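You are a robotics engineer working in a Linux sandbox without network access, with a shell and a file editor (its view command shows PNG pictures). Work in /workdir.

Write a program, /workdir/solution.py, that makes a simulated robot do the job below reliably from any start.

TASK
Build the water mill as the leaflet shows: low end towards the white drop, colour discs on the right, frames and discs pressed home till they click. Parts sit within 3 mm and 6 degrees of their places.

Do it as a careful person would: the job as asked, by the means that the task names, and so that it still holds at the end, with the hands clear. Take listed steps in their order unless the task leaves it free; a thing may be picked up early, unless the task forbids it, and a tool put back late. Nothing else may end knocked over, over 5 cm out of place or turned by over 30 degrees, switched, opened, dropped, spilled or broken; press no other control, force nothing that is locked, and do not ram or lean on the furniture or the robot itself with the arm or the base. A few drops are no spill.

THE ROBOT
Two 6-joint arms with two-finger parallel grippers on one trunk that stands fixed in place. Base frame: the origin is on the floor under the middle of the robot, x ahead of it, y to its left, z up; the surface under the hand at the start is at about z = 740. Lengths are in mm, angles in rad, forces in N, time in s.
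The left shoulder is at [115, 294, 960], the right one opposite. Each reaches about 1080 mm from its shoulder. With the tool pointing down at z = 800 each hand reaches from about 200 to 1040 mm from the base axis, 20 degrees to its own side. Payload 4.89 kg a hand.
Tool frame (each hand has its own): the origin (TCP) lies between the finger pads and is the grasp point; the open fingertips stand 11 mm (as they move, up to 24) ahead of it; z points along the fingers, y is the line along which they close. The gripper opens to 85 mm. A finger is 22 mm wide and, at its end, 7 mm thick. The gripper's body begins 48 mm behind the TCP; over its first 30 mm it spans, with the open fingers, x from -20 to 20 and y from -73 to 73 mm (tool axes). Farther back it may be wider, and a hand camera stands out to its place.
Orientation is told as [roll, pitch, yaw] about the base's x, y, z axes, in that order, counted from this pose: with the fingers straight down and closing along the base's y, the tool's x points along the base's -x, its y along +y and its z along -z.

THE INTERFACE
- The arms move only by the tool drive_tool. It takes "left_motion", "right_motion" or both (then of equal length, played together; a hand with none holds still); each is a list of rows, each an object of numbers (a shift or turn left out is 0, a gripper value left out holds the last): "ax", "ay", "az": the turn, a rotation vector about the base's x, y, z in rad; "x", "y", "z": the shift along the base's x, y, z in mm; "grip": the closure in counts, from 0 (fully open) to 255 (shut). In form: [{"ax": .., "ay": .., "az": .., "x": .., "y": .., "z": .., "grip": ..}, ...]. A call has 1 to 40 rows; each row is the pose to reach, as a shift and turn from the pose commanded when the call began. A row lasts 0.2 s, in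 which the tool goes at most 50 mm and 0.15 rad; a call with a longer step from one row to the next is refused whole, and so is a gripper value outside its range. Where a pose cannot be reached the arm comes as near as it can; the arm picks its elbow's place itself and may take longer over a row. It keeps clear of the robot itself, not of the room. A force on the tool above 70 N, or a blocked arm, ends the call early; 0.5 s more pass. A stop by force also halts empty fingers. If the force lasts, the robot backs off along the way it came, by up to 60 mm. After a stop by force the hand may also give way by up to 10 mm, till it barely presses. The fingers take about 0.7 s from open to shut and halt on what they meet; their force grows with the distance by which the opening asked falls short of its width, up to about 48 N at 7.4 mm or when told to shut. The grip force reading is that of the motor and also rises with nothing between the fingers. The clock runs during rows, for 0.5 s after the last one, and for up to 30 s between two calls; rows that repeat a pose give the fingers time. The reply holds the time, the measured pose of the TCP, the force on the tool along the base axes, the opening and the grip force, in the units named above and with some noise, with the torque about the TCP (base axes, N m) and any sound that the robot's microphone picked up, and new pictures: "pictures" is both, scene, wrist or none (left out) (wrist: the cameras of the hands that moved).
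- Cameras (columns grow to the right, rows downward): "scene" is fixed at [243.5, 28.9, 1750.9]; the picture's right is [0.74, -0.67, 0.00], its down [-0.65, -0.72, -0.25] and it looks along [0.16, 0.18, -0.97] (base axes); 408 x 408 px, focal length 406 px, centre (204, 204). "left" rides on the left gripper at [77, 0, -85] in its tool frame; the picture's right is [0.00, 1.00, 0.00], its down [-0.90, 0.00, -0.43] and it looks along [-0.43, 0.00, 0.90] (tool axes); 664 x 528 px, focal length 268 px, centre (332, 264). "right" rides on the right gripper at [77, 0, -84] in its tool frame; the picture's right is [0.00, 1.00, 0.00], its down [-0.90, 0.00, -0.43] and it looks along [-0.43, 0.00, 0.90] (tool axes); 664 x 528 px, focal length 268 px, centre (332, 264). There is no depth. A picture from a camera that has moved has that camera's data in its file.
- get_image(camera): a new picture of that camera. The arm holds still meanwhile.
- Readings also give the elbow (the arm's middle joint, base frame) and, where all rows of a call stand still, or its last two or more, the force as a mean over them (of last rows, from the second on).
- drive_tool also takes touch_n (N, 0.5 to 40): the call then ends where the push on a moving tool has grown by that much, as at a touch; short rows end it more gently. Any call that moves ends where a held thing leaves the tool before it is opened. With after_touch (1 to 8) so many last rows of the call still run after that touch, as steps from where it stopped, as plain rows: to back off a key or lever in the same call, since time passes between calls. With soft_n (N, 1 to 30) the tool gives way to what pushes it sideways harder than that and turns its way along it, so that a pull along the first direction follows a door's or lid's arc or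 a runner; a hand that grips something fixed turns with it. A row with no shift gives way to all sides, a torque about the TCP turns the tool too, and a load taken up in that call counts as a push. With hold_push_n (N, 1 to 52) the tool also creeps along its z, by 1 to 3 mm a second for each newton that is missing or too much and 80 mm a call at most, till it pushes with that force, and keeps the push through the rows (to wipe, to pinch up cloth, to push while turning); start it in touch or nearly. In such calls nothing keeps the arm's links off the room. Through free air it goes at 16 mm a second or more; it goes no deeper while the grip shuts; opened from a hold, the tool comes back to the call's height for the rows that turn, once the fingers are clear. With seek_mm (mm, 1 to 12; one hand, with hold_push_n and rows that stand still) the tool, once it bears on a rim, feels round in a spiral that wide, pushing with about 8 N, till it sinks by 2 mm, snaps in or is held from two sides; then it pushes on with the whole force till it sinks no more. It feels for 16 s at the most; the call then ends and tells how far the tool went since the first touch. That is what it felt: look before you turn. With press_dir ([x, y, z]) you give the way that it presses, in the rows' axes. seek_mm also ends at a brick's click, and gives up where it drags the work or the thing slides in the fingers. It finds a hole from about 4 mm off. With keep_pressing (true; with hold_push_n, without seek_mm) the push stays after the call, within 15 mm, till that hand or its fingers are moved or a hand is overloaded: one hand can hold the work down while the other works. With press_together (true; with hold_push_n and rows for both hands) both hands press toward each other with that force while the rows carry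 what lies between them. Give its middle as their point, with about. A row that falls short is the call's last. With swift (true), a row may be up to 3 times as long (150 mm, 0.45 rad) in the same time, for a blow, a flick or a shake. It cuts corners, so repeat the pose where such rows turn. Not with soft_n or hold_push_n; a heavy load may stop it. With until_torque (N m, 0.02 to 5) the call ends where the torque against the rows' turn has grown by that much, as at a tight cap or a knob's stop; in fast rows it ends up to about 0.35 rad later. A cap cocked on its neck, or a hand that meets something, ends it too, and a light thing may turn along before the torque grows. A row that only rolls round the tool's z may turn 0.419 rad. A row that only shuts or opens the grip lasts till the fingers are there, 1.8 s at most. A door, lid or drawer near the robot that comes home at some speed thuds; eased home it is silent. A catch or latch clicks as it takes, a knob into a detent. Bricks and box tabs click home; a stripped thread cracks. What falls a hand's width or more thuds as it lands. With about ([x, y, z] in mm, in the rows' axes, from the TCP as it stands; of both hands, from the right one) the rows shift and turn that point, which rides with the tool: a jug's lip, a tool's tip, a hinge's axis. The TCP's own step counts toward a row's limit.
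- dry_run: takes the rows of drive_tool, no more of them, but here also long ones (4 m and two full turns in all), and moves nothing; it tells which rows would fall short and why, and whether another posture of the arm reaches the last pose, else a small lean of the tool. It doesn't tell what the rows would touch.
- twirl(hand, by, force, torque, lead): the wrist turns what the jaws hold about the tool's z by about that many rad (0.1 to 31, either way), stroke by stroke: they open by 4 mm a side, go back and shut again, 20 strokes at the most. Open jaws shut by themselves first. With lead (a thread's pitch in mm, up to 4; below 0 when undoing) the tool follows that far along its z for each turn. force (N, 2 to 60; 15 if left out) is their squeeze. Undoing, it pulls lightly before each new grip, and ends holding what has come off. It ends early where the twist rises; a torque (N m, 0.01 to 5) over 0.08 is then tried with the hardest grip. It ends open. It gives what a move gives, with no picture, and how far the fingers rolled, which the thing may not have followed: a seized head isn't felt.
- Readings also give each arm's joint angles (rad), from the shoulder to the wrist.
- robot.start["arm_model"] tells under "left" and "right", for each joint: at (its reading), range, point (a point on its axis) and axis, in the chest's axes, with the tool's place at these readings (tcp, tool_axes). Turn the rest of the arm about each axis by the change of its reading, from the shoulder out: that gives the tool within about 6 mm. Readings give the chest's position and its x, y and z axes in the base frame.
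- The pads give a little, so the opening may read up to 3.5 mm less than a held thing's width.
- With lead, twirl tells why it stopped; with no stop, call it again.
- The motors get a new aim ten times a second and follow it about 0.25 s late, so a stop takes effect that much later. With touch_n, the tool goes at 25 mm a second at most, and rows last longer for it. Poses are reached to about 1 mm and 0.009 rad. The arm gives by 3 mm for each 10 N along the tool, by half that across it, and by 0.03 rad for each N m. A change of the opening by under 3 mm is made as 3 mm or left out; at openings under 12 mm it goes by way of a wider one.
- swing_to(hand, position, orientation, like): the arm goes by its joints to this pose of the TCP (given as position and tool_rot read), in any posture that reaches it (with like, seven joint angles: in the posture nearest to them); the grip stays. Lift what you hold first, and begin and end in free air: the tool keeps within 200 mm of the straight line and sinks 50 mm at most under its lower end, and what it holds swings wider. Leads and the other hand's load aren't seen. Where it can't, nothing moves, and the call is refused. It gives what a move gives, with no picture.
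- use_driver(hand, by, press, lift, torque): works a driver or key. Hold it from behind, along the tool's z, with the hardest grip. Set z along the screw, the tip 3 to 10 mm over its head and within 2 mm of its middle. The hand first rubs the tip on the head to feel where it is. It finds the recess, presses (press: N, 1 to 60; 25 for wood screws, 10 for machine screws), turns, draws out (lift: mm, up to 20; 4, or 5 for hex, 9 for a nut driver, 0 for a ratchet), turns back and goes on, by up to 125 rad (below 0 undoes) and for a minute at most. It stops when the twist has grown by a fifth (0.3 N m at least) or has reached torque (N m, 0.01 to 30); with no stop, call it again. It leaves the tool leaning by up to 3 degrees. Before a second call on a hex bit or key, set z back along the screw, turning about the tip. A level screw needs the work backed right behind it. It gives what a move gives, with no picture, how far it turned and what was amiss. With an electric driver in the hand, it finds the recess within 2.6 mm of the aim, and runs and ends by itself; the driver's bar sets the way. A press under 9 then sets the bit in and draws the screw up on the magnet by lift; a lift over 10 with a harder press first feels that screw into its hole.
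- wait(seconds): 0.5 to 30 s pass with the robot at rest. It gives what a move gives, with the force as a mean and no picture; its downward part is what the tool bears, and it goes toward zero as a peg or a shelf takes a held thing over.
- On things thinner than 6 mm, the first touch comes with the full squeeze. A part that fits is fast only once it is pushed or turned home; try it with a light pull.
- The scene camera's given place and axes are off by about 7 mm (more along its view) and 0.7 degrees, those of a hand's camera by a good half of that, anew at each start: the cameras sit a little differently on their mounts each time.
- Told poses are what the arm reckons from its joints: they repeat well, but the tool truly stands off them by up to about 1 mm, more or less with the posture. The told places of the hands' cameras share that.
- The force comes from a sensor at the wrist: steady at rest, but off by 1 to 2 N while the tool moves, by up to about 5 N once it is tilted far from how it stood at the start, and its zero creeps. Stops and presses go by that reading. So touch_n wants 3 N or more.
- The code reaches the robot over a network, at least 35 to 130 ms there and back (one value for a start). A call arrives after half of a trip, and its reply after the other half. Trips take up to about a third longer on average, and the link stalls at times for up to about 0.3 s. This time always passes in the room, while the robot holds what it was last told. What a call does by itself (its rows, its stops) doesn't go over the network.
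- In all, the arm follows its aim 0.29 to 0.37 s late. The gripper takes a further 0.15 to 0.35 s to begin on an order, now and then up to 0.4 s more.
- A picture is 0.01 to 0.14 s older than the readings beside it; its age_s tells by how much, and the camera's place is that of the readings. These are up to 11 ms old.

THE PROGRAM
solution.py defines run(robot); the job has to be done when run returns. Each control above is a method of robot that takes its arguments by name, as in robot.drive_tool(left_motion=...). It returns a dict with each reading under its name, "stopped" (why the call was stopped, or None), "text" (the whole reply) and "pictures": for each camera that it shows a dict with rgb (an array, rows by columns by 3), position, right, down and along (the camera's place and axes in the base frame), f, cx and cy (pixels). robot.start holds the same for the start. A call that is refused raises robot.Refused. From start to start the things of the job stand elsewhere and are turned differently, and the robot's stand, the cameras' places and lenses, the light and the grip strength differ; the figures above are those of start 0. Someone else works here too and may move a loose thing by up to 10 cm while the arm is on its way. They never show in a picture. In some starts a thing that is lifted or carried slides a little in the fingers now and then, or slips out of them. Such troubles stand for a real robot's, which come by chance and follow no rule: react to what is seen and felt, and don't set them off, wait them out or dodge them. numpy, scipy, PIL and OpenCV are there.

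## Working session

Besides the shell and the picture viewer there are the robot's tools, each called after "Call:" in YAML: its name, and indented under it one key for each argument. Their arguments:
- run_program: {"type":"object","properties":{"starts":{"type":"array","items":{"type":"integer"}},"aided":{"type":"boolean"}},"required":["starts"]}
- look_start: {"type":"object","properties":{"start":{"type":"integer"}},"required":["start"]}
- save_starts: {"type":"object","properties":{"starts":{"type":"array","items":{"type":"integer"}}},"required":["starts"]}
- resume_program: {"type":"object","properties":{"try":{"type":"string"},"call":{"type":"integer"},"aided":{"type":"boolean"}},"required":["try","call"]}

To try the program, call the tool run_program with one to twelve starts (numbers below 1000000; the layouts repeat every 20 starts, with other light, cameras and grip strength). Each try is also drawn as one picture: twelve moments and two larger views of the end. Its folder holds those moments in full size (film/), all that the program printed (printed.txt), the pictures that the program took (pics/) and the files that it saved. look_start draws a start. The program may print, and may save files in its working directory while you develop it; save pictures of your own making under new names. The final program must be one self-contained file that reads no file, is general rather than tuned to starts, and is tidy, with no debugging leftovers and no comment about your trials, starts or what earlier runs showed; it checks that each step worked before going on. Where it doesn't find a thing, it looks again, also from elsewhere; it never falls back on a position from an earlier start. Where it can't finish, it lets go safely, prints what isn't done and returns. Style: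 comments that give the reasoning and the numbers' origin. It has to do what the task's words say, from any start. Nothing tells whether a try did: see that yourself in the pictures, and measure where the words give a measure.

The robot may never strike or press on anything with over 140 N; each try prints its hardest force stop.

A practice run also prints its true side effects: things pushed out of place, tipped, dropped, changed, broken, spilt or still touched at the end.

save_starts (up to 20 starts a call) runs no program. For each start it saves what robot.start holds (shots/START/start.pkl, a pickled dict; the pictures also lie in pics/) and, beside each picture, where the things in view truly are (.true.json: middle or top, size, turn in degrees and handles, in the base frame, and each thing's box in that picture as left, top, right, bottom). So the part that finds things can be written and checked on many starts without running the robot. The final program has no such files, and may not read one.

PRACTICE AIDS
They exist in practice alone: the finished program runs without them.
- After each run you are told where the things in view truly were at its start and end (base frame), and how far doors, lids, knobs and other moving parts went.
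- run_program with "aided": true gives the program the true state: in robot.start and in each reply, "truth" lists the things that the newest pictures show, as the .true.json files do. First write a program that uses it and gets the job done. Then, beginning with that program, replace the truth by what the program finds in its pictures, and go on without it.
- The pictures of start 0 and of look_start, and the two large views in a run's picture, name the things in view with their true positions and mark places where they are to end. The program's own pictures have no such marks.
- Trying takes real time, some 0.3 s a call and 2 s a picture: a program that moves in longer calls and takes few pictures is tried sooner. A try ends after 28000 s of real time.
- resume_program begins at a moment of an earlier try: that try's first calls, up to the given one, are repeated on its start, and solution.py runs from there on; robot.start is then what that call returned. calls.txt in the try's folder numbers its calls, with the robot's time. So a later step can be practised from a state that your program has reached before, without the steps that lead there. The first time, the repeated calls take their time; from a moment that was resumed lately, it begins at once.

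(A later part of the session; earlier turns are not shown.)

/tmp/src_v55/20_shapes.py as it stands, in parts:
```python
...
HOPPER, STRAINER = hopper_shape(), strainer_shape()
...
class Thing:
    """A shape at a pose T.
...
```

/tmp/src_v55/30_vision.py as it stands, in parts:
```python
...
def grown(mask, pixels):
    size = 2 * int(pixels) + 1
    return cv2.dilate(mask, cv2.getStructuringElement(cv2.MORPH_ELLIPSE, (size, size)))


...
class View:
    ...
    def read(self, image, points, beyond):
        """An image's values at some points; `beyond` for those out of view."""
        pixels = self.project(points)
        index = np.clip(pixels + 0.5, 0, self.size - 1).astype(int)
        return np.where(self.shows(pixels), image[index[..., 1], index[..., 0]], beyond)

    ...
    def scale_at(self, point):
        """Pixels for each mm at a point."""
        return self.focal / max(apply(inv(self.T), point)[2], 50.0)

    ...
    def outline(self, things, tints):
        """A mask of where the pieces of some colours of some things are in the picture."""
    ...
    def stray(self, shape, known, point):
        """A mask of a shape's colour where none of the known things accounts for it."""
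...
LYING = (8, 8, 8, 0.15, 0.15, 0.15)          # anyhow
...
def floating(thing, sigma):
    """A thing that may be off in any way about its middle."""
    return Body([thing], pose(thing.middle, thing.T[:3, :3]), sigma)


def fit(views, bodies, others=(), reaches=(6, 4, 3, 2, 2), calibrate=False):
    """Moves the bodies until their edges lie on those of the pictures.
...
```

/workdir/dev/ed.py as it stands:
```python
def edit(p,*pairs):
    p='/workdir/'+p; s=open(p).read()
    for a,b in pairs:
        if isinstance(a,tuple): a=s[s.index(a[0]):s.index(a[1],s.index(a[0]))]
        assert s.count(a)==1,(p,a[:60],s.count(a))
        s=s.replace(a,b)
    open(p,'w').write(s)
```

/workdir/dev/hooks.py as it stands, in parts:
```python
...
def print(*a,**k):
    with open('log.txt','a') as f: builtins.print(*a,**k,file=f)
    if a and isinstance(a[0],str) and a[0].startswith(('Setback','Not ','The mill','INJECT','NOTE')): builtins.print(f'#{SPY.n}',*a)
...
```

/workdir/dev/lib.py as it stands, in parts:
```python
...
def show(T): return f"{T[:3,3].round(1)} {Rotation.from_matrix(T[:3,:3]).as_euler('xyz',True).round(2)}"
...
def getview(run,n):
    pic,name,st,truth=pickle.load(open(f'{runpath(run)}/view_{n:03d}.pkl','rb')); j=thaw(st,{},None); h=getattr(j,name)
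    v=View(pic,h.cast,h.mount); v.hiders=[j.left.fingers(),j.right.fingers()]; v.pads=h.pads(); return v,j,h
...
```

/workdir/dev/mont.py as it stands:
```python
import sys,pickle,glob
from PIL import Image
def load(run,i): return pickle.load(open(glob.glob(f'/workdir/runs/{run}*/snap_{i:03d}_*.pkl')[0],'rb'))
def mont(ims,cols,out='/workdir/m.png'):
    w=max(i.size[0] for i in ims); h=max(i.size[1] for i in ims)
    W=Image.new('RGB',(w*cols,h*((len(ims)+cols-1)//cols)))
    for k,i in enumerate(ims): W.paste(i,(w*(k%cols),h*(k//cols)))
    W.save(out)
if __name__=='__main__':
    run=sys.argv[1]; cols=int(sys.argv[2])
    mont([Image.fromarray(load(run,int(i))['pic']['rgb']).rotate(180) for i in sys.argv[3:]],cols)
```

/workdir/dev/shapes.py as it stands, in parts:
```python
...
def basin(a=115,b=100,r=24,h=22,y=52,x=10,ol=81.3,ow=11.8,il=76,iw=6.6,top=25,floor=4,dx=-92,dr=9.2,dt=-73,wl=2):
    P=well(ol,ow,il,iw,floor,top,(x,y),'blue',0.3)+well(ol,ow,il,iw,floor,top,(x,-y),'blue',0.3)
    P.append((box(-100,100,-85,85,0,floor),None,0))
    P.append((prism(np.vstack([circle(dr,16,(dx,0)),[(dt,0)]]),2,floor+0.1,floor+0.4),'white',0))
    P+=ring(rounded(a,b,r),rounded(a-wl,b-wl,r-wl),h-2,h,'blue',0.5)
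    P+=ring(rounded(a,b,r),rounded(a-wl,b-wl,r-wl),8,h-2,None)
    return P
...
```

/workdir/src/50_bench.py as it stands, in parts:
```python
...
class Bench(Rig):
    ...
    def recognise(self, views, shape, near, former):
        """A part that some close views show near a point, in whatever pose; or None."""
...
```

```bash
cd /workdir && cat src/30_vision.py
```

```text
# -------------------------------------------------------------------- vision

def colour_cast(pictures):
    """A camera's cast, from the near-grey pixels (walls and table, a warm grey)."""
    pixels = np.vstack([p["rgb"].reshape(-1, 3) for p in pictures]).astype(np.float32)
    high, low = pixels.max(1), pixels.min(1)
    grey = pixels[(high > 70) & (high < 245) & (low > 0.68 * high)]
    if len(grey) < 500:
        return np.ones(3)
    return np.median(grey / grey.mean(1, keepdims=True), axis=0) / [1.07, 1.01, 0.92]


def grown(mask, pixels):
    size = 2 * int(pixels) + 1
    return cv2.dilate(mask, cv2.getStructuringElement(cv2.MORPH_ELLIPSE, (size, size)))


def closed(mask, pixels):
    return -grown(-grown(mask, pixels), pixels)


class View:
    """A picture, the pose T of its camera and a mask for each colour."""

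    def __init__(self, picture, cast, mount=np.eye(4)):
        axes = np.array([picture["right"], picture["down"], picture["along"]]).T
        self.told = pose(picture["position"], Rotation.from_matrix(axes).as_matrix())
        self.mount, self.T = mount, self.told @ mount
        self.focal = picture["f"]
        self.centre = np.array([picture["cx"], picture["cy"]]) - 0.5
        self.image = picture["rgb"].astype(np.float32)
        self.size = np.array(self.image.shape[1::-1])
        self.hiders, self.pads = [], None
        smooth = (cv2.GaussianBlur(self.image, (0, 0), 0.6) / cast).astype(np.float32)
        hue, sat, val = cv2.split(cv2.cvtColor(smooth, cv2.COLOR_RGB2HSV))
        hue, light = (hue + 30) % 360 - 30, np.percentile(val, 75)
        # The limits lie in the gaps between the parts' hues and saturations.
        masks = {"red": (hue < 13) & (sat > 0.42),
                 "orange": (hue > 9) & (hue < 29) & (sat > 0.5 + 0.03 * np.maximum(hue - 22, 0)),
                 "yellow": (hue > 37) & (hue < 62) & (sat > 0.42),
                 "green": (hue > 68) & (hue < 200) & (sat > 0.2),       # teal where it mirrors the basin
                 "blue": (hue > 205) & (hue < 255) & (sat > 0.22),
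                 "dark": (val < 0.48 * light) & (sat < 0.33),
                 "white": (val > 0.42 * light) & (sat < 0.29),     # also in shade; so is the table
                 "bright": (val > 0.8 * light) & (sat < 0.145)}    # white that faces up; the table is not
        masks["wood"] = (hue > 21) & (hue <= 37) & (sat > 0.31) & (val > 50) & ~masks["orange"]
        masks["pie"] = masks["blue"] | masks["yellow"]
        masks["hiding"] = np.any([masks[c] for c in ("dark", "red", "orange", "yellow", "green")], axis=0)
        masks["hole"] = val < 0.7 * cv2.morphologyEx(val, cv2.MORPH_CLOSE, np.ones((15, 15), np.uint8))
        self.masks = {name: mask.astype(np.float32) for name, mask in masks.items()}

    def project(self, points):
        seen = apply(inv(self.T), points)
        return self.centre + self.focal * seen[..., :2] / np.maximum(seen[..., 2:], 1e-3)

    def rays(self, pixels):
        flat = (pixels - self.centre) / self.focal
        return np.insert(flat, 2, 1.0, axis=-1) @ self.T[:3, :3].T

    def slopes(self, points, normals):
        """How the pixels of some points move along their normals as the points move (base axes)."""
        seen = apply(inv(self.T), points)
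        depth = np.maximum(seen[..., 2:], 20)
        away = -(normals * seen[..., :2]).sum(-1, keepdims=True) / depth
        return self.focal / depth * np.concatenate([normals, away], axis=-1) @ self.T[:3, :3].T

    def shows(self, pixels, margin=0):
        return ((pixels > margin) & (pixels < self.size - 1 - margin)).all(-1)

    def read(self, image, points, beyond):
        """An image's values at some points; `beyond` for those out of view."""
        pixels = self.project(points)
        index = np.clip(pixels + 0.5, 0, self.size - 1).astype(int)
        return np.where(self.shows(pixels), image[index[..., 1], index[..., 0]], beyond)

    def share(self, colour, points):
        return self.read(self.masks[colour], points, 0.0).mean()

    def covered(self, pixels, colour):
        """Which pixels show the gripper, or a part of another colour, in front of whatever is there."""
        u, v = np.clip(pixels + 0.5, 0, self.size - 1).astype(int).T
        return self.masks["hiding"][v, u] > self.masks[colour][v, u]

    def scale_at(self, point):
        """Pixels for each mm at a point."""
        return self.focal / max(apply(inv(self.T), point)[2], 50.0)

    def evidence(self, shape, point, slack=0.0):
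        """An image that is 1 within `slack` mm of where a shape near the point may show, else -1.

        Other parts may hide it, so they count for little; the grippers hide whatever is there.
        """
        masks, scale = self.masks, self.scale_at(point)
        own = masks[shape.colour]
        if shape is DISC:
            # Only the discs have blue and yellow side by side.
            own = grown(own, 2 * scale + 1) * grown(masks["blue"], 22 * scale) * grown(masks["yellow"], 22 * scale)
        elif shape is STRAINER:
            # The strainer is nearly as pale as the table, but has small dark holes.
            grey = self.image.mean(2)
            filled = closed(grey, 5 * scale)
            spots = ((grey < 0.8 * filled) & (filled > 70)).astype(np.uint8)
            _, labels, stats, _ = cv2.connectedComponentsWithStats(spots)
            small = (stats[:, 2:4].max(1) < 9 * scale + 2) & (stats[:, 4] > 3 * scale ** 2)
            holes = small[labels].astype(np.float32)
            own = np.maximum(own, grown(holes, 1.5 * scale)) * grown(holes, 16 * scale)
        hidden = 0.8 * masks["hiding"] + 0.5 * grown(-grown(-masks["dark"], 4), 4)
        return np.where(grown(own, slack * scale) > 0, 1.0, hidden - 1).astype(np.float32)

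    def outline(self, things, tints):
        """A mask of where the pieces of some colours of some things are in the picture."""
        mask = np.zeros(self.image.shape[:2], np.float32)
        for thing in things:
            for corners, tint in zip(thing.shape.pieces, thing.shape.tints):
                if tint in tints and apply(inv(self.T) @ thing.T, corners)[:, 2].min() > 20:
                    pixels = self.project(apply(thing.T, corners)).round().astype(np.int32)
                    cv2.fillConvexPoly(mask, cv2.convexHull(pixels), 1)
        return mask

    def stray(self, shape, known, point):
        """A mask of a shape's colour where none of the known things accounts for it."""
        scale, mask = self.scale_at(point), np.zeros(self.image.shape[:2], np.float32)
        for tint in shape.patch_tints:
            colour = {"white": "bright", "pie": "yellow"}.get(tint, tint)
            alike = ("yellow", "pie") if colour == "yellow" else (tint, "pie") if tint == "white" else (tint,)
            mask = np.maximum(mask, self.masks[colour] - grown(self.outline(known, alike), 3 * scale + 1))
        mask = grown(-grown(-mask, 1), 1)
        # A disc's blue sectors and a strainer's holes are filled in.
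        return closed(mask, 8 * scale) if "white" in shape.patch_tints else mask


def visible_edges(view, thing, others):
    """The edge points of a thing that a view shows.

    Returns the points (in the thing's axes), their outward normals in the
    picture, their colours, which of them are silhouettes, and which of those
    stand against another colour.
    """
    shape, T = thing.shape, thing.T
    eye = apply(inv(T), view.T[:3, 3])
    sight = unit(eye - shape.points)
    a, b = (shape.n1 * sight).sum(1), (shape.n2 * sight).sum(1)
    silhouette = a * b < 0
    crease = (a > 0.12) & (b > 0.12) & ((shape.n1 * shape.n2).sum(1) < 0.82)
    i = np.flatnonzero((silhouette | crease) & (np.abs((shape.tangents * sight).sum(1)) < 0.97))
    outward, bisector = unit(np.cross(shape.tangents[i], sight[i])), unit(shape.n1[i] + shape.n2[i])
    outward *= np.sign((outward * bisector).sum(1, keepdims=True))
    points = shape.points[i] + shape.rounding[i] * np.where(silhouette[i, None], outward, bisector)
    pixels = view.project(apply(T, points))
    along = unit(view.project(apply(T, points + 0.1 * shape.tangents[i])) - pixels)
    normals = np.c_[-along[:, 1], along[:, 0]]
    normals *= np.sign((normals * (view.project(apply(T, points + 0.1 * outward)) - pixels)).sum(1, keepdims=True))
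    depth = apply(inv(view.T) @ T, points)[:, 2]
    seen = view.shows(pixels, 4) & (depth > 20)
    seen &= (shape.colours[i] != "hole") | (depth < view.focal)     # further off they blur
    seen &= shape.depth(eye, points - eye, 0.08)[0] > 1 - 1 / norm(points - eye, axis=1)
    points, pixels, normals, depth = points[seen], pixels[seen], normals[seen], depth[seen]
    colours, silhouette = shape.colours[i][seen], silhouette[i][seen]
    seen, border = np.ones(len(points), bool), silhouette.copy()
    for other, side in itertools.product([thing, *others], (-2.5, 2.5)):
        rays = view.rays(pixels + side * normals) @ other.T[:3, :3]
        behind, tint = other.shape.depth(apply(inv(other.T), view.T[:3, 3]), rays)
        if other is not thing:
            seen &= behind > depth - 1
        if side > 0:
            border &= tint != colours
    return points[seen], normals[seen], colours[seen], silhouette[seen], border[seen]


def find_edges(view, pixels, normals, colours, border, reach):
    """How far along each normal the picture has its edge, and how surely (0 to 1).

    An edge counts only with the thing's colour on its inner side, and one to
    another colour counts more than one of mere shading.
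    """
    offsets = np.arange(-reach - 3, reach + 3.1, 0.5)
    line = pixels[:, None] + offsets[None, :, None] * normals[:, None]

    def sample(image, where, how=cv2.INTER_LINEAR):
        return cv2.remap(image, where.astype(np.float32), None, how, borderMode=cv2.BORDER_REPLICATE)

    sideways = np.c_[-normals[:, 1], normals[:, 0]][:, None]
    profile = sum(sample(view.image, line + k * sideways, cv2.INTER_CUBIC) for k in (-1, 0, 1)) / 3
    own = np.zeros(line.shape[:2])
    for colour in set(colours):
        own[colours == colour] = sample(view.masks[colour], line[colours == colour])
    # An edge to something dark is one of the gripper; but a disc's rim, round its face, is as dark in shade.
    dark = sample(view.masks["dark"], line) * ~np.isin(colours, ("dark", "hole", "pie"))[:, None]
    # Each step is taken over 1.5 px, its two sides are read 2.25 px from its middle.
    steps = norm(profile[:, 6:-3] - profile[:, 3:-6], axis=2) / (profile.mean((1, 2))[:, None] + 25)
    where = offsets[:-9] + 2.25
    inner, outer = np.maximum(own[:, :-9], own[:, 2:-7]), own[:, 9:]
    trust = inner * (1 - np.maximum(dark[:, :-9], dark[:, 9:]))
    merit = np.minimum(steps, 0.5 + 0.2 * steps) * trust * np.exp(-(where / reach) ** 2)
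    merit *= 1 + np.where(border[:, None], 1 - outer, 0.5 * (outer - 1))
    rows, last = np.arange(len(pixels)), len(where) - 2
    k = np.clip(merit.argmax(1), 1, last)
    for _ in range(3):
        k = np.clip(k + (steps[rows, k + 1] > steps[rows, k]) - 1 * (steps[rows, k - 1] > steps[rows, k]), 1, last)
    before, peak, after = (steps[rows, k + d] for d in (-1, 0, 1))
    between = np.clip(0.5 * (before - after) / np.minimum(before - 2 * peak + after, -1e-6), -1, 1)
    sure = np.clip((peak - 0.07) / 0.25, 0, 1) * trust[rows, k] * (peak >= np.maximum(before, after))
    if reach > 4:   # far off, only a change of colour can be told from its neighbours
        sure *= border * (1 - outer[rows, k])
    return where[k] + 0.5 * between, sure


class Body:
    """Things that move as one, by how much they may (sigma, in the anchor's axes).

    After a fit, `count` is the number of their silhouette's points in view, and
    `support` the share of these that the pictures bear out.
    """

    def __init__(self, things, anchor, sigma):
        self.things, self.anchor, self.sigma = things, anchor.copy(), np.array(sigma, float)
        self.held_at = [inv(anchor) @ thing.T for thing in things]
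        self.x, self.support, self.count = np.zeros(6), 0.0, 0
        axis = things[0].shape.axis
        if axis is not None:    # a round thing's turn about its own axis does not show, and must not drift
            self.sigma[3:][np.abs(self.held_at[0][:3, axis]) > 0.9] = 1e-4

    def move(self, x):
        self.x = x
        for thing, T in zip(self.things, self.held_at):
            thing.T = self.anchor @ step(x) @ T


RESTING = (15, 15, 0.5, 0.003, 0.003, 0.2)   # free to slide on what it stands on
IN_HAND = (6, 1, 6, 0.02, 0.15, 0.02)        # free to slide and turn between the pads
LYING = (8, 8, 8, 0.15, 0.15, 0.15)          # anyhow
VIEW_SLACK = np.array([0.4, 0.4, 0.4, 0.001, 0.001, 0.001])     # the arm's error, pose to pose
MOUNT_SLACK = np.array([5, 5, 5, 0.008, 0.008, 0.008])          # the camera on its mount


def resting(things, height):
    """Things that stand level, the first at a known height, and may have slid."""
    level = levelled(things[0].T)
    level[2, 3] = height
    change = level @ inv(things[0].T)
    for thing in things:
        thing.T = change @ thing.T
    return Body(things, level, RESTING)


def floating(thing, sigma):
    """A thing that may be off in any way about its middle."""
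    return Body([thing], pose(thing.middle, thing.T[:3, :3]), sigma)


def fit(views, bodies, others=(), reaches=(6, 4, 3, 2, 2), calibrate=False):
    """Moves the bodies until their edges lie on those of the pictures.

    Gauss-Newton, with the search for edges narrowing to the given reaches in
    pixels. With `calibrate` the camera's mount is fitted too, and returned.
    """
    things = [thing for body in bodies for thing in body.things]
    scene = things + [other for other in others if other not in things]
    slack = [body.sigma for body in bodies] + [VIEW_SLACK] * len(views)
    sigma = np.concatenate(slack + [MOUNT_SLACK if calibrate else np.full(6, 1e-6)])
    x = np.concatenate([body.x for body in bodies] + [np.zeros(6 * len(views) + 6)])
    sightings = [(v, b, thing) for v in range(len(views)) for b, body in enumerate(bodies) for thing in body.things]
    if calibrate:   # the hand's own pads stand at a known place, close to the camera
        sightings += [(v, None, view.pads) for v, view in enumerate(views)]
    edges = {}
    for round_, reach in enumerate(reaches):
        normal, gradient = np.diag(sigma ** -2.0), -x / sigma ** 2
        tally = np.zeros((len(bodies), 2))
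        for v, b, thing in sightings:
            view = views[v]
            if round_ % 2 == 0:
                hiders = [] if b is None else [t for t in scene if t is not thing] + view.hiders
                edges[v, thing] = visible_edges(view, thing, hiders)
            points, normals, colours, silhouette, border = edges[v, thing]
            if len(points) < 5:
                continue
            world = apply(thing.T, points)
            seen = apply(inv(view.T), world)
            wide = reach * (2 if b is None and reach > 4 else 1)
            pixels = view.project(world)
            miss, sure = find_edges(view, pixels, normals, colours, border, wide)
            slope = view.slopes(world, normals) @ view.T[:3, :3]
            jacobian = np.zeros((len(points), len(x)))
            jacobian[:, 6 * (len(bodies) + v):][:, :6] = jacobian[:, -6:] = -np.c_[slope, np.cross(seen, slope)]
            if b is not None:
                body = bodies[b]
                slope = slope @ view.T[:3, :3].T @ body.anchor[:3, :3]
                lever = apply(inv(body.anchor), world) - body.x[:3]
                jacobian[:, 6 * b:6 * b + 6] = np.c_[slope, np.cross(lever, slope)]
                counted = silhouette & ((colours == "hole") | ~view.covered(pixels - 2 * normals, thing.shape.colour))
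                tally[b] += ((sure > 0.2) & (np.abs(miss) < 1.2))[counted].sum(), counted.sum()
            weight = sure / (1 + (miss / (0.3 * wide)) ** 2)
            normal += jacobian.T @ (jacobian * weight[:, None])
            gradient += jacobian.T @ (weight * miss)
        x = x + np.linalg.solve(normal, gradient)
        parts = x.reshape(-1, 6)
        for body, part, (good, total) in zip(bodies, parts, tally):
            body.move(part)
            body.support, body.count = good / max(total, 1), int(total)
        for view, part in zip(views, parts[len(bodies):]):
            view.T = view.told @ view.mount @ step(parts[-1]) @ step(part)
    return views[0].mount @ step(parts[-1])


def best_poses(view, shape, poses, count, apart, least=0.0):
    """Those of many poses in which most of the shape falls on its colour."""
    middle = poses[:, :3, 3].mean(0)
    blur = max(0.1 * apart * view.scale_at(middle), 0.7)
    image = cv2.GaussianBlur(view.evidence(shape, middle, 0.2 * apart), (0, 0), blur)

    def placed(points):
        return points @ poses[:, :3, :3].transpose(0, 2, 1) + poses[:, None, :3, 3]

    def rate(points):
        # Among poses that lie within the colour, the one that fills most of it wins.
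        pixels = view.project(points)
        u, v = (pixels - pixels.mean(1, keepdims=True)).transpose(2, 0, 1)
        area = np.sqrt(np.abs((u * u).mean(1) * (v * v).mean(1) - (u * v).mean(1) ** 2))
        within = view.read(image, points, -0.2).mean(1)
        return np.where(within > least, within * np.sqrt(area), -1)

    # Every fifth point is enough to sort out the hopeless poses, which are nearly all.
    poses = poses[np.argsort(-rate(placed(shape.inside[::5])))[:3000]]
    points = placed(shape.inside)
    scores = rate(points)
    chosen = []
    while len(chosen) < count and scores.max() > 0:
        k = scores.argmax()
        chosen.append(poses[k])
        scores[norm(points - points[k], axis=2).mean(1) < apart] = -1
    return chosen


def poses_around(T, radius, headings, spacing):
    """A grid of poses, shifted along the table and turned about the vertical."""
    line = np.arange(-int(radius / spacing), radius / spacing + 0.01) * spacing
    offsets = np.array([(x, y, 0) for x in line for y in line if np.hypot(x, y) <= radius + 0.1])
    poses = np.repeat([pose(T[:3, 3], spun("z", h)[:3, :3] @ T[:3, :3]) for h in headings], len(offsets), axis=0)
    poses[:, :3, 3] += np.tile(offsets, (len(headings), 1))
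    return poses


def search(view, shape, poses, others=(), count=4, apart=14.0, sigma=RESTING, anchor=None):
    """The things of a shape that a view shows at or near some poses, with their support, best first."""
    found = []
    for T in best_poses(view, shape, poses, count, apart):
        thing = Thing(shape, T)
        body = Body([thing], levelled(T) if anchor is None else anchor, sigma)
        fit([view], [body], others, (10, 8, 6, 4, 3, 2))
        view.T = view.told @ view.mount
        if body.count * body.support >= 15:
            found.append((body.support, thing))
    return sorted(found, key=lambda pair: -pair[0])


def blobs(mask):
    """The connected patches of a mask as (area, middle, mask), the largest first."""
    _, labels, stats, middles = cv2.connectedComponentsWithStats(mask.astype(np.uint8))
    for k in 1 + np.argsort(-stats[1:, 4]):
        yield stats[k, 4], middles[k], labels == k


class Patch:
    """What a view shows of a part that lies anyhow near a point."""

    COMPASS = unit(circle(1, 20))

    def __init__(self, view, shape, known, near):
        self.view, scale = view, view.scale_at(near)
        stray = view.stray(shape, known, near)
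        self.own = np.zeros_like(stray)
        for area, middle, mask in itertools.islice(blobs(stray), 12):
            if norm(middle - view.project(near)) < (shape.radius + 30) * scale and \
                    40 < area / scale ** 2 < 6 * shape.radius ** 2:
                self.own[mask] = 1
        if not self.own.any():
            return
        # The part may also be behind other things, and its white sides show no better than the table.
        hidden = np.maximum(view.masks["hiding"] * (1 - self.own), view.outline(known, ("white", "pie")))
        self.allowed = np.maximum(self.own, closed(np.maximum(self.own, hidden), 2))
        if "white" in shape.patch_tints:
            self.allowed = np.maximum(self.allowed, grown(self.own, 14 * scale) * (1 - view.masks["blue"]))
        outside = cv2.distanceTransform((self.allowed == 0).astype(np.uint8), cv2.DIST_L2, 5)
        self.distance = cv2.GaussianBlur(outside, (0, 0), 1)
        self.downhill = np.dstack(np.gradient(self.distance)[::-1])
        # How far it reaches in each direction, and whether it may go on unseen there.
        pixels = np.argwhere(self.own)[:, ::-1]
        furthest = pixels[(pixels @ self.COMPASS.T).argmax(0)]
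        self.middle, self.reach = pixels.mean(0), (furthest * self.COMPASS).sum(1)
        beyond = grown(-grown(-self.allowed * (1 - self.own), 2), 4)
        self.cut = (beyond[furthest[:, 1], furthest[:, 0]] > 0) | ~view.shows(furthest, 3)

    def pulls(self, points, tolerance):
        """How the patch pulls on sets of points: the points, directions in the picture, pixels, weights.

        Points outside it are pulled in. The outermost ones are pulled to its rim, but
        less so from further inside than `tolerance`, since a second part may share the patch.
        """
        pixels = self.view.project(points)
        index = np.clip(pixels + 0.5, 0, self.view.size - 1).astype(int)
        outside = self.distance[index[..., 1], index[..., 0]] * self.view.shows(pixels)
        reaches = pixels @ self.COMPASS.T
        outermost = np.take_along_axis(points, reaches.argmax(1)[..., None], axis=1)
        excess = reaches.max(1) - self.reach
        weight = np.where(excess > 0, np.where(self.cut, 0.02, 1.0), 1 / (1 + (excess / tolerance) ** 2))
        return (np.hstack([points, outermost]),
                np.hstack([self.downhill[index[..., 1], index[..., 0]], np.tile(self.COMPASS, (len(points), 1, 1))]),
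                np.hstack([outside, excess]), np.hstack([(outside > 0) / (1 + outside / tolerance), weight]))

    def likeness(self, thing):
        """The overlap of the patch and a thing's outline, as a share of both together."""
        outline = self.view.outline([thing], thing.shape.patch_tints)
        excess = (outline * (1 - 0.8 * self.allowed - 0.2 * self.own)).sum()
        overlap = (outline * self.own).sum() / (self.own.sum() + excess + 1)
        if thing.shape is DISC:     # only its colours tell its face from its back
            face = thing.T[:3, 2] @ (self.view.T[:3, 3] - thing.middle) > 0
            pie = self.view.share("pie", apply(thing.T, np.insert(circle(12, 16), 2, DISC_THICK * face, axis=1)))
            overlap *= 1 - 0.6 * abs(pie - face)
        return overlap


def crossing(patches, near):
    """The point where the lines of sight through the middles of some patches meet."""
    normal, target = 1e-3 * np.eye(3), 1e-3 * near
    for patch in patches:
        ray = unit(patch.view.rays(patch.middle))
        across = np.eye(3) - np.outer(ray, ray)
        normal, target = normal + across, target + across @ patch.view.T[:3, 3]
    return np.linalg.solve(normal, target)


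def tumble(patches, shape, near, starts=600):
    """Different poses in which a shape matches its patches, the best first.

    The shape starts turned in many ways, and the patches pull on it (Gauss-Newton).
    """
    axes = Rotation.random(starts, random_state=0).as_matrix()
    middles = np.tile(crossing(patches, near), (starts, 1))
    for tolerance in np.geomspace(40, 2, 30):
        points = (shape.patch_points - shape.middle) @ axes.transpose(0, 2, 1) + middles[:, None]
        normal, gradient, cost = 0.1 * np.diag([1, 1, 1] + [shape.radius ** 2 / 4] * 3), 0, 0
        for patch in patches:
            pulled, directions, miss, weight = patch.pulls(points, tolerance)
            slope = patch.view.slopes(pulled, directions)
            jacobian = np.concatenate([slope, np.cross(pulled - middles[:, None], slope)], axis=2)
            weighted = (jacobian * weight[..., None]).transpose(0, 2, 1)
            normal, gradient = normal + weighted @ jacobian, gradient + weighted @ miss[..., None]
            cost = cost + np.log1p(weight * miss ** 2).sum(1)
        change = -np.linalg.solve(normal, gradient)[..., 0]
        middles, axes = middles + change[:, :3], turn(change[:, 3:]) @ axes
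    distinct, outlines = [], []
    for k in np.argsort(cost):
        T = pose(middles[k] - axes[k] @ shape.middle, axes[k])
        points = apply(T, shape.skin)
        if points[:, 2].min() > TABLE - 10 and len(distinct) < 12 and \
                all(cKDTree(points).query(other)[0].max() > 0.12 * shape.radius for other in outlines):
            distinct.append(T)
            outlines.append(points)
    return distinct
```

```bash
cd /workdir && grep -n "INJECT" -A12 runs/048_start85/log.txt | grep -v "^--" | tail -40 | cut -c1-200; sed -n 560,582p runs/048_start80/log.txt | cut -c1-160; sed -n 715,742p runs/048_start85/log.txt | cut -c1-160
```

```text
134:INJECT drop of wheel at [ 554. -103.  900.]
135-#87 t141.7 l 5r  p[554.8, -103.5, 994.2] F[0.2, 0.2, -0.3] M[0.01, 0.07, -0.02] o48.1  {'heard': 'thud'}
136-#88 t143.4 l 1r {'seconds': 1} p[554.9, -103.5, 994.0] F[-0.2, 0.0, 0.1] M[0.05, 0.01, -0.02] o48.1  
137-Setback: injected.
138-#90 t145.9 l 8r  p[417.1, 153.6, 1109.3] F[0.9, -1.1, -0.1] M[0.19, 0.15, -0.01] o48.1  
139-#91 t147.7 l 2r g0  p[417.2, 153.5, 1109.4] F[0.8, -1.0, -0.1] M[0.19, 0.14, -0.01] o84.8  
140-#92 look left
141-#94 t150.0 l 6r  p[427.6, 50.5, 1071.6] F[1.3, -0.1, 1.0] M[0.08, 0.24, -0.04] o84.8  
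142-#95 look left
143-#97 t154.6 l 17r  p[523.4, 185.6, 1052.6] F[-2.2, -0.8, -0.5] M[0.16, -0.31, -0.13] o84.8  
144-#98 look left
145-   fit basin sup 0.90 n 1986 dx [-0.06  1.97 -1.39] [ 0.06 -0.1   0.07] -> [523.4 155.7 738.6] [ 0.06 -0.1   0.64]
146-   search tray [(0.99, [561.0, -102.0, 741.0], 3), (0.97, [561.0, -102.0, 741.0], 3), (0.94, [562.0, -102.0, 741.0], 3)]
216:INJECT drop of wheel at [655. -99. 913.]
217-#149 t240.4 l 5r  p[645.2, -99.7, 1014.8] F[0.6, -0.8, 0.2] M[0.14, 0.12, -0.02] o48.1  {'heard': 'thud'}
218-#150 t242.0 l 1r {'seconds': 1} p[645.3, -99.8, 1014.7] F[0.6, -0.6, 0.5] M[0.12, 0.13, -0.03] o48.1  
219-Setback: injected.
220-#152 t244.9 l 9r  p[417.1, 154.8, 1110.3] F[0.4, -0.7, 0.8] M[0.13, 0.11, -0.02] o48.1  
221-#153 t246.7 l 2r g0  p[417.0, 154.8, 1110.4] F[0.6, -0.7, 1.0] M[0.14, 0.14, -0.02] o85.1  
222-#154 look left
223-#156 t249.1 l 6r  p[427.3, 52.4, 1071.7] F[1.0, -0.2, 1.3] M[0.09, 0.25, -0.05] o85.1  
224-#157 look left
225-#159 t253.6 l 17r  p[524.0, 187.0, 1052.9] F[-1.1, -0.5, -0.3] M[0.09, -0.17, -0.09] o85.1  
226-#160 look left
227-   fit basin sup 0.88 n 2487 dx [ 0.38  0.72 -1.38] [ 0.05 -0.05  0.07] -> [523.4 155.7 738.6] [ 0.05 -0.05  0.67]
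228-   search tray [(0.97, [561.0, -102.0, 741.0], 3), (0.95, [562.0, -102.0, 741.0], 3), (0.95, [561.0, -102.0, 741.0], 3)]
466:INJECT drop of strainer at [ 460. -173. 1037.]
467-#323 t547.5 l 10r  p[450.3, -173.6, 1077.9] F[0.7, -1.3, 1.8] M[0.2, 0.23, 0.04] o17.6  {'heard': 'thud'}
468-#324 t549.1 l 1r {'seconds': 1} p[450.1, -173.7, 1077.9] F[1.2, -1.7, 1.8] M[0.25, 0.29, 0.07] o17.6  
469-Setback: injected.
470-#326 t551.8 l 8r  p[416.8, 156.9, 1109.5] F[-0.3, -1.2, 1.0] M[0.2, 0.01, 0.01] o17.6  
471-#327 t554.0 l 2r g0  p[416.9, 156.8, 1109.4] F[-0.1, -1.4, 1.2] M[0.21, 0.02, 0.01] o85.1  
472-#328 look left
473-#330 t556.4 l 6r  p[427.3, 53.9, 1072.0] F[1.0, -0.1, 0.7] M[0.05, 0.19, -0.04] o85.1  
474-#331 look left
475-#333 t561.0 l 17r  p[523.3, 188.5, 1051.9] F[-2.4, -0.7, -0.3] M[0.12, -0.35, -0.15] o85.1  
476-#334 look left
477-   fit basin sup 0.85 n 2587 dx [ 0.74  0.35 -0.51] [ 0.02 -0.08  0.09] -> [524.1 156.9 739.5] [ 0.02 -0.08  0.7 ]
478-   search tray [(0.98, [561.0, -102.0, 741.0], 3), (0.98, [561.0, -102.0, 741.0], 3), (0.98, [562.0, -102.0, 741.0], 3)]
   fit basin sup 0.87 n 2132 dx [-0.14 -0.06  0.37] [-0.11  0.27  0.07] -> [515.  165.2 740.4] [-0.11  0.27 -0.66]
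   fit hopper sup 0.85 n 405 dx [0.16 0.15 0.01] [ 0.03 -0.12 -0.06] -> [523.2 165.7 946.7] [-0.08  0.15 -0.73]
   fit basin sup 0.87 n 2215 dx [-0.05  0.03  0.59] [-0.05  0.4  -0.03] -> [515.  165.2 740.6] [-0.05  0.4  -0.69]
#403 t672.4 l 20r  p[493.9, 425.6, 926.2] F[-0.5, -0.9, -1.3] M[0.17, -0.18, 0.07] o84.8  
#404 look left
#406 t676.5 l 15r  p[545.2, 417.0, 932.7] F[-0.3, -1.4, 0.3] M[0.18, -0.1, 0.01] o84.8  
#407 look left
#409 t679.0 l 6r  p[576.2, 428.7, 932.5] F[0.1, -0.6, 0.7] M[0.05, -0.06, -0.02] o84.8  
#410 look left
   RECOGNISED strainer 3 views near [545. 466. 767.] None
#412 t684.3 l 20r  p[464.4, 253.2, 1172.3] F[0.2, -0.7, -0.4] M[0.13, -0.02, 0.04] o84.8  
#413 t686.0 l 5r  p[426.3, 194.3, 1172.5] F[0.0, -0.2, -2.0] M[0.06, -0.11, 0.04] o84.8  
#414 look left
#416 t689.6 l 12r  p[474.8, 153.7, 1172.6] F[-0.7, -0.9, 0.8] M[0.08, -0.14, -0.01] o84.8  
#417 look left
#419 t694.7 l 20r  p[449.8, 244.9, 1172.6] F[0.6, -0.3, -0.6] M[0.0, 0.06, -0.03] o84.8  
#420 t695.6 l 1r  p[450.1, 245.1, 1172.4] F[0.7, -0.7, -1.0] M[0.04, 0.06, -0.02] o84.8  
#421 look left
   RECOGNISED strainer 3 views near [ 475.  203. 1007.] None
#423 t700.5 l 17r  p[616.0, 353.3, 964.1] F[0.4, -0.7, -2.8] M[0.13, -0.21, 0.11] o84.8  
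#424 look left
   RECOGNISED strainer 1 views near [751. 377. 767.] None
== checkpoint 424 after call 424
#533 t876.3 l 12r  p[606.5, 110.1, 1202.1] F[-2.4, 0.8, 0.4] M[-0.07, -0.33, -0.15] o85.1  
#534 look left
#536 t881.6 l 20r  p[582.2, 201.3, 1202.7] F[1.2, -1.3, 0.8] M[0.22, 0.24, -0.03] o85.1  
#537 t882.6 l 1r  p[582.4, 201.4, 1202.7] F[1.1, -1.4, 0.4] M[0.22, 0.21, -0.02] o85.1  
#538 look left
   RECOGNISED strainer 3 views near [ 607.  159. 1037.] None
#540 t886.5 l 13r  p[236.7, -109.6, 932.5] F[0.5, -1.1, 1.3] M[0.19, 0.16, 0.03] o85.1  
#541 look left
#543 t890.1 l 12r  p[284.3, -150.2, 932.0] F[-2.1, -0.3, 0.1] M[0.05, -0.29, -0.13] o85.1  
#544 look left
#546 t895.3 l 20r  p[260.1, -58.5, 932.5] F[1.8, -1.4, 0.7] M[0.25, 0.3, -0.04] o85.1  
#547 t896.3 l 1r  p[260.2, -58.5, 932.5] F[2.2, -1.4, 0.6] M[0.26, 0.35, -0.06] o85.1  
#548 look left
   RECOGNISED strainer 3 views near [ 285. -101.  767.] None
#549 dry left hand would fall short: row 11, 12, 13, 14 (row 11: the arm would meet the other arm; short by 5.0 mm and 0.035 rad; no clear posture reaches the l
#550 dry left hand would fall short: row 12, 13, 14, 15, 16, 17 (row 12: the arm would meet the other arm; short by 14.0 mm and 0.14 rad; no clear posture reach
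#551 dry left hand would fall short: row 19, 20 (row 19: the arm would meet the other arm; short by 18.0 mm and 0.0 rad; no clear posture reaches the last pose 
#552 dry left hand would fall short: row 19, 20 (row 19: the arm would meet the other arm; short by 18.0 mm and 0.0 rad; no clear posture reaches the last pose 
#554 t901.3 l 14r  p[339.1, -235.2, 935.2] F[0.2, -0.7, 2.0] M[0.13, 0.14, -0.02] o85.1  
#555 look left
#557 t905.4 l 14r  p[363.9, -272.5, 939.5] F[-0.3, -0.3, 0.5] M[0.06, -0.05, 0.0] o85.1  
#558 look left
#560 t910.7 l 20r  p[339.6, -220.7, 933.0] F[1.8, -1.2, 1.0] M[0.24, 0.33, -0.05] o85.1  
#561 look left
   RECOGNISED strainer 3 views near [ 364. -263.  767.] None
== checkpoint 561 after call 561
===== upper wheel cpu 124
== checkpoint 561 after call 561
```

```bash
cd /workdir && cat > /tmp/c.py <<'EOF'
exec(open('dev/lib.py').read())
ims=[]
for run,ns in (('48_85',(328,331,334)),('48_80',(414,417,421))):
    for n in ns:
        v,j,h=getview(run,n)
        s=v.stray(STRAINER,j.things,j.basin.place)
        im=(255*(v.image/255.)**0.8).astype('uint8')
        cs,_=cv2.findContours(s.astype('uint8'),cv2.RETR_LIST,cv2.CHAIN_APPROX_NONE); cv2.drawContours(im,cs,-1,(255,0,255),1)
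        ims.append(im[::-1,::-1])
Image.fromarray(np.vstack([np.hstack(ims[:3]),np.hstack(ims[3:])])).save('m.png')
EOF
python3 /tmp/c.py
```

```text
(no output)
```

View /workdir/m.png

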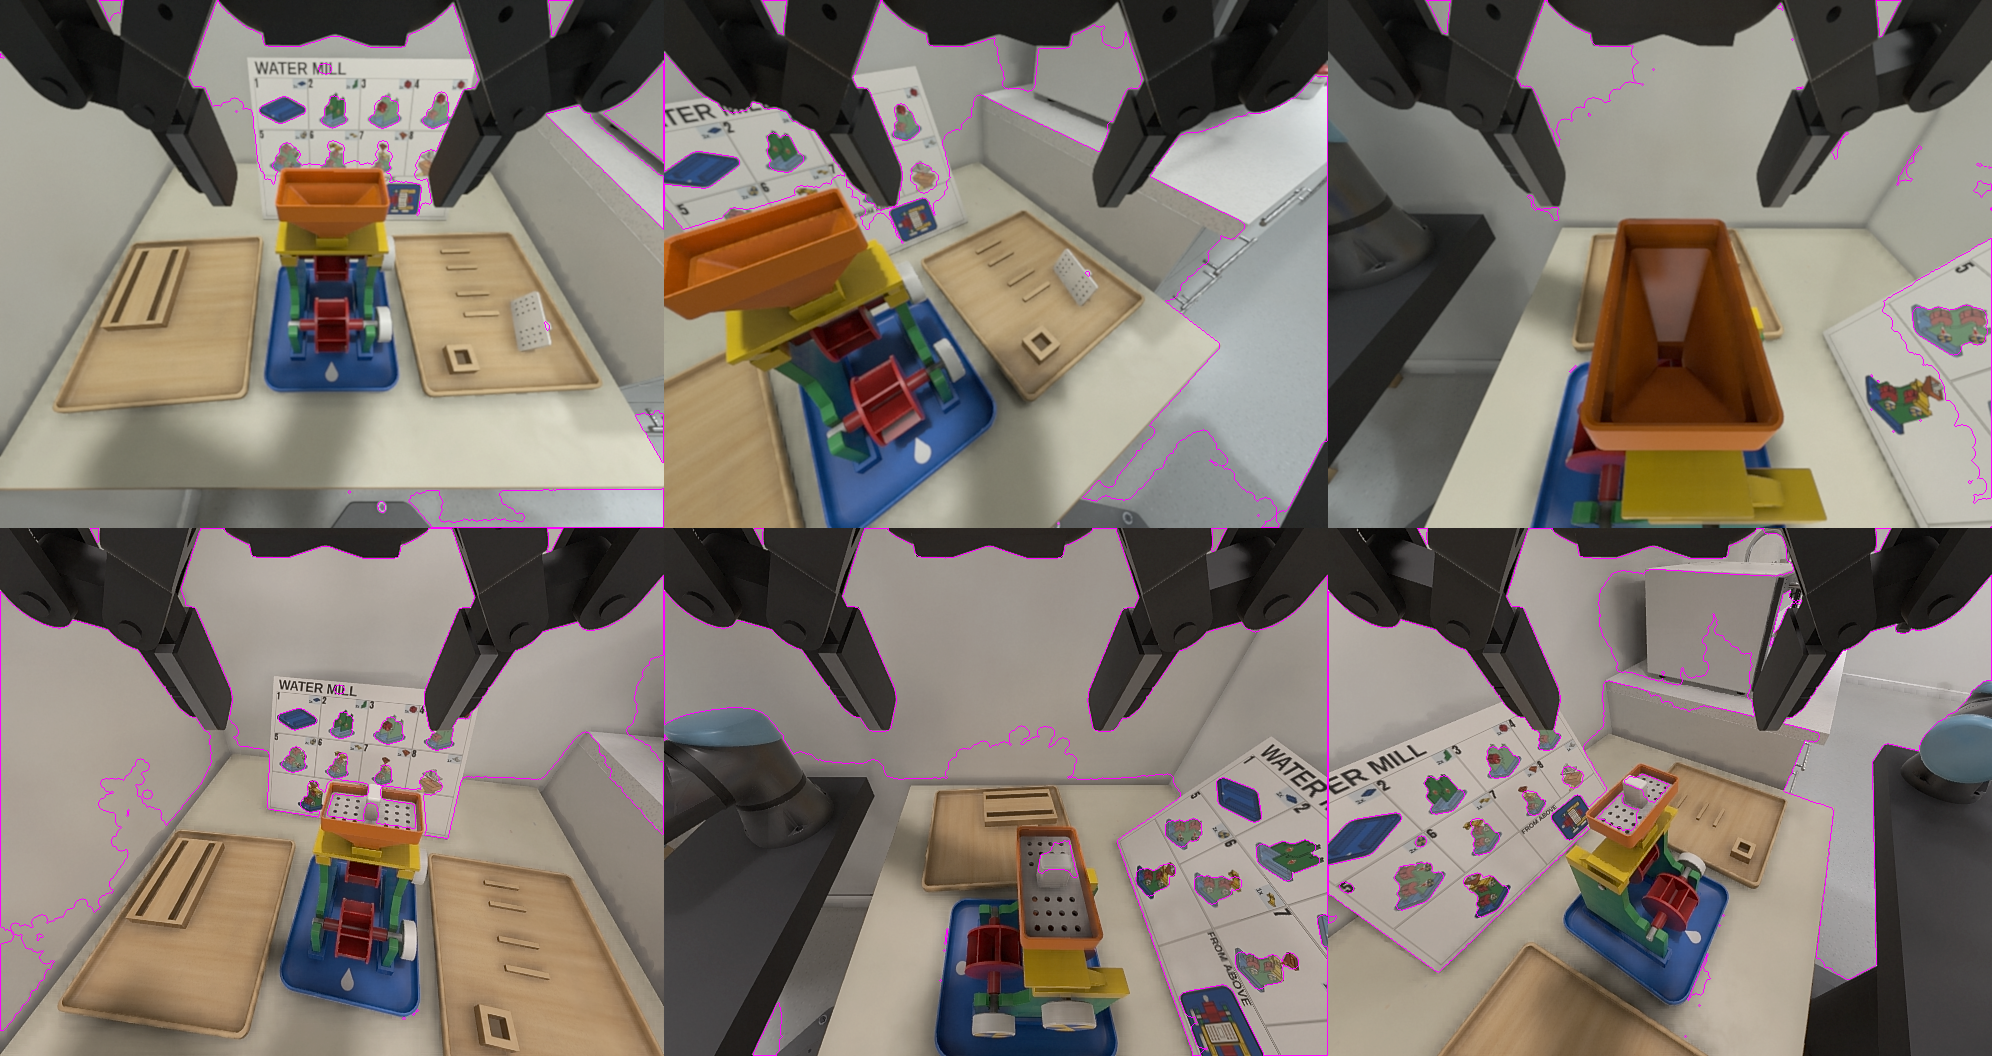

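```bash
cd /workdir && cp -r src /tmp/src_v56 && python3 - <<'EOF'
exec(open('dev/ed.py').read())
edit('src/30_vision.py',('''        scale, mask = self.scale_at(point), np.zeros(self.image.shape[:2], np.float32)
        for tint in shape.patch_tints:
            colour = {"white": "bright", "pie": "yellow"}.get(tint, tint)
            alike = ("yellow", "pie") if colour == "yellow" else (tint, "pie") if tint == "white" else (tint,)
            mask = np.maximum(mask, self.masks[colour] - grown(self.outline(known, alike), 3 * scale + 1))
''','''        scale, mask = self.scale_at(point), np.zeros(self.image.shape[:2], np.float32)
        for tint in shape.patch_tints:
            own, alike = self.masks[tint], (tint,)
            if tint in ("yellow", "pie"):
                own, alike = self.masks["yellow"], ("yellow", "pie")
            elif tint == "white":   # in shade, it can be told only from a coloured ground
                ground = -grown(-self.outline(known, ("wood", "blue", "orange")), 3 * scale + 1)
                own, alike = np.maximum(self.masks["bright"], own * ground), ("white", "pie")
            mask = np.maximum(mask, own - grown(self.outline(known, alike), 3 * scale + 1))
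'''))
EOF
python3 /tmp/c.py
```

```text
(no output)
```

View /workdir/m.png

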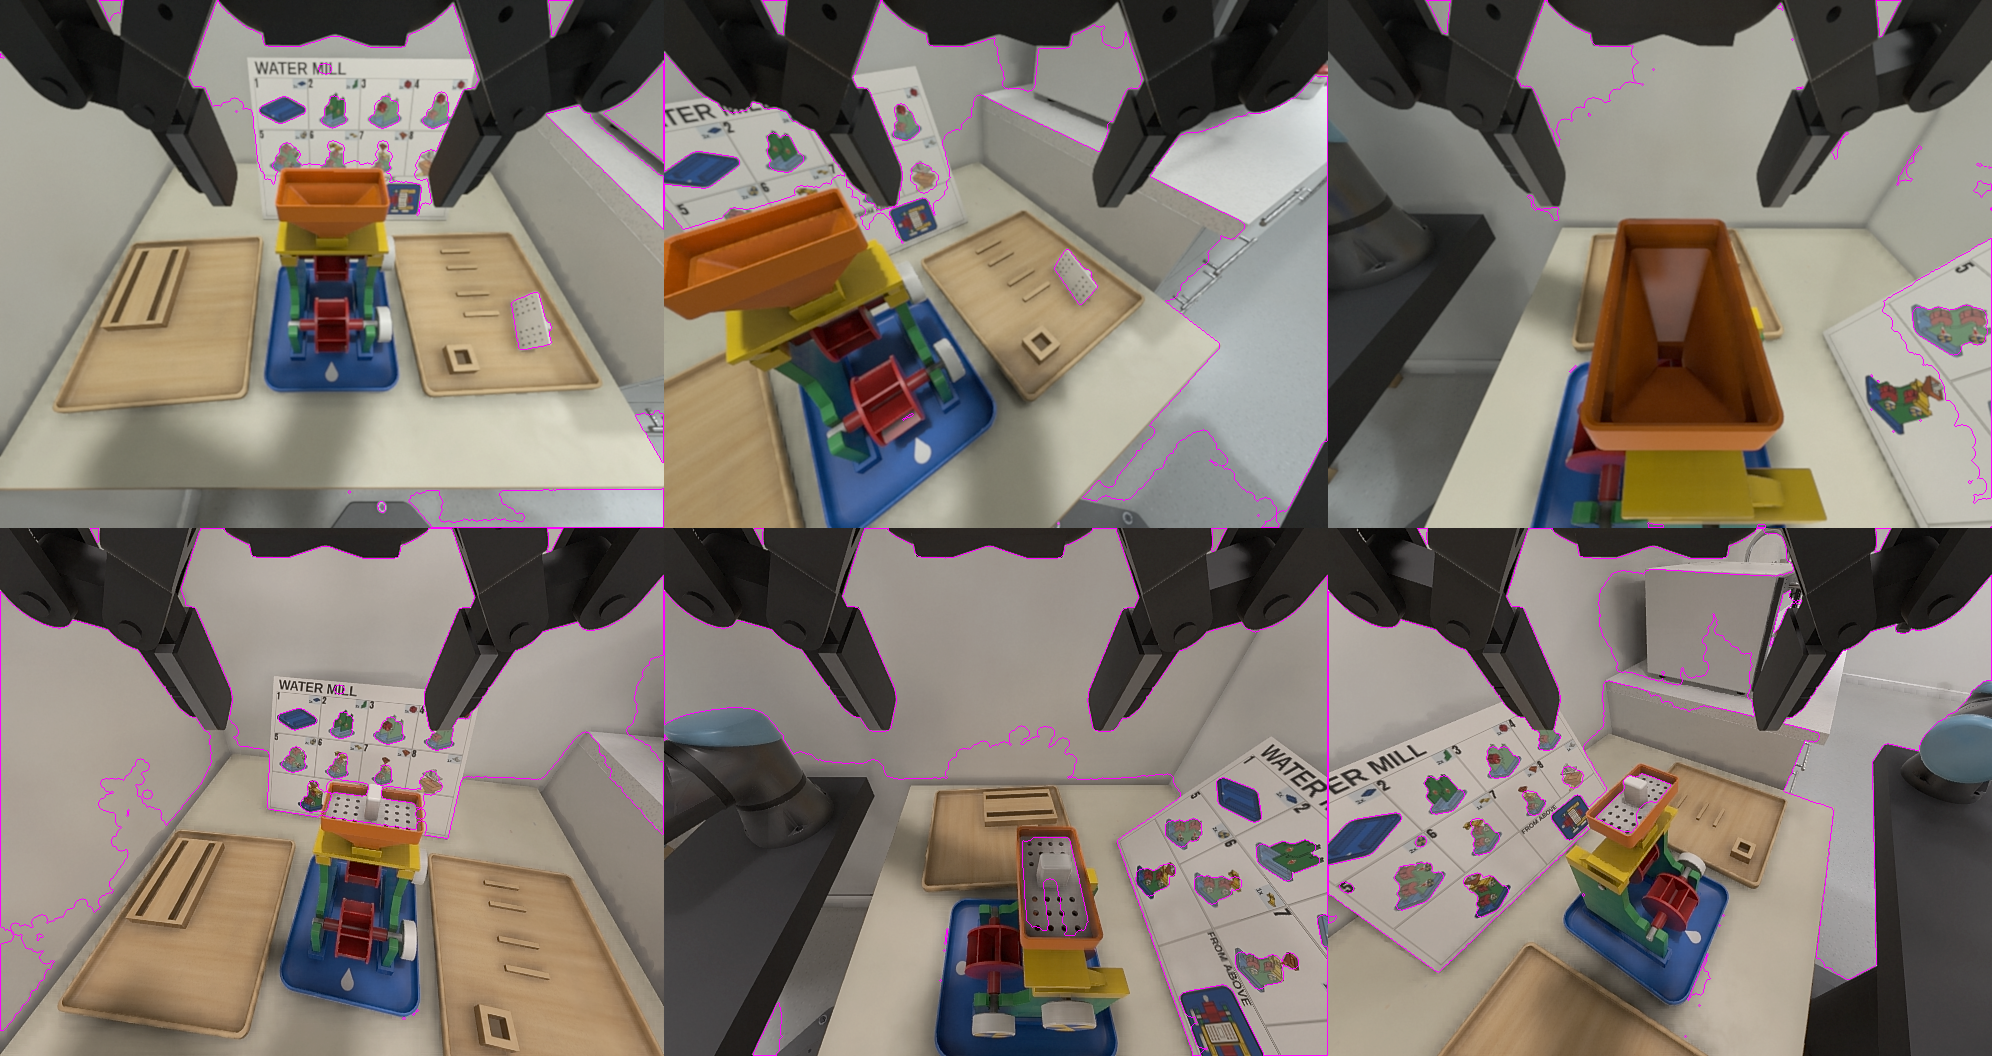

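```bash
cd /workdir && grep -n "look left" runs/048_start85/log.txt | tail -75 | head -30 | tr '\n' ' '; cat > /tmp/d.py <<'EOF'
exec(open('dev/lib.py').read())
for run,ns in (('48_80',(414,417,421)),('48_85',(534,538)),('48_85',(328,331,334))):
    vs=[getview(run,n) for n in ns]; j=vs[0][1]; views=[v[0] for v in vs]
    place=j.places[-1]
    t=Thing(STRAINER,j.basin.T@place.goals[0],False); b=floating(t,LYING); fit(views,[b],j.things)
    print(run,b.support,b.count,b.x.round(2))
    t=j.recognise(views,STRAINER,np.array([475,203,1007.]) if run=='48_80' else np.array([506,-181,767.]),[]); print(t and show(t.T))
EOF
python3 /tmp/d.py
```

```text
780:#592 look left 783:#596 look left 787:#599 look left 789:#602 look left 792:#606 look left 800:#609 look left 802:#612 look left 804:#615 look left 813:#618 look left 815:#621 look left 819:#624 look left 821:#627 look left 824:#631 look left 833:#635 look left 836:#638 look left 838:#641 look left 841:#645 look left 844:#648 look left 846:#651 look left 848:#654 look left 856:#657 look left 858:#660 look left 860:#663 look left 869:#666 look left 871:#669 look left 879:#672 look left 881:#675 look left 888:#682 look left 890:#685 look left 892:#688 look left 48_80 0.9938080495356038 323 [-1.42  0.61 -0.3  -0.   -0.02 -0.  ]
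None
48_85 0.19047619047619047 210 [ 0.17 -0.35 -0.81 -0.24  0.02  0.02]
None
48_85 0.038535645472061654 519 [ 1.42 -1.51  3.69  0.01 -0.   -0.01]
[ 515.  -164.5  768.2] [176.85  66.71  73.62]
```

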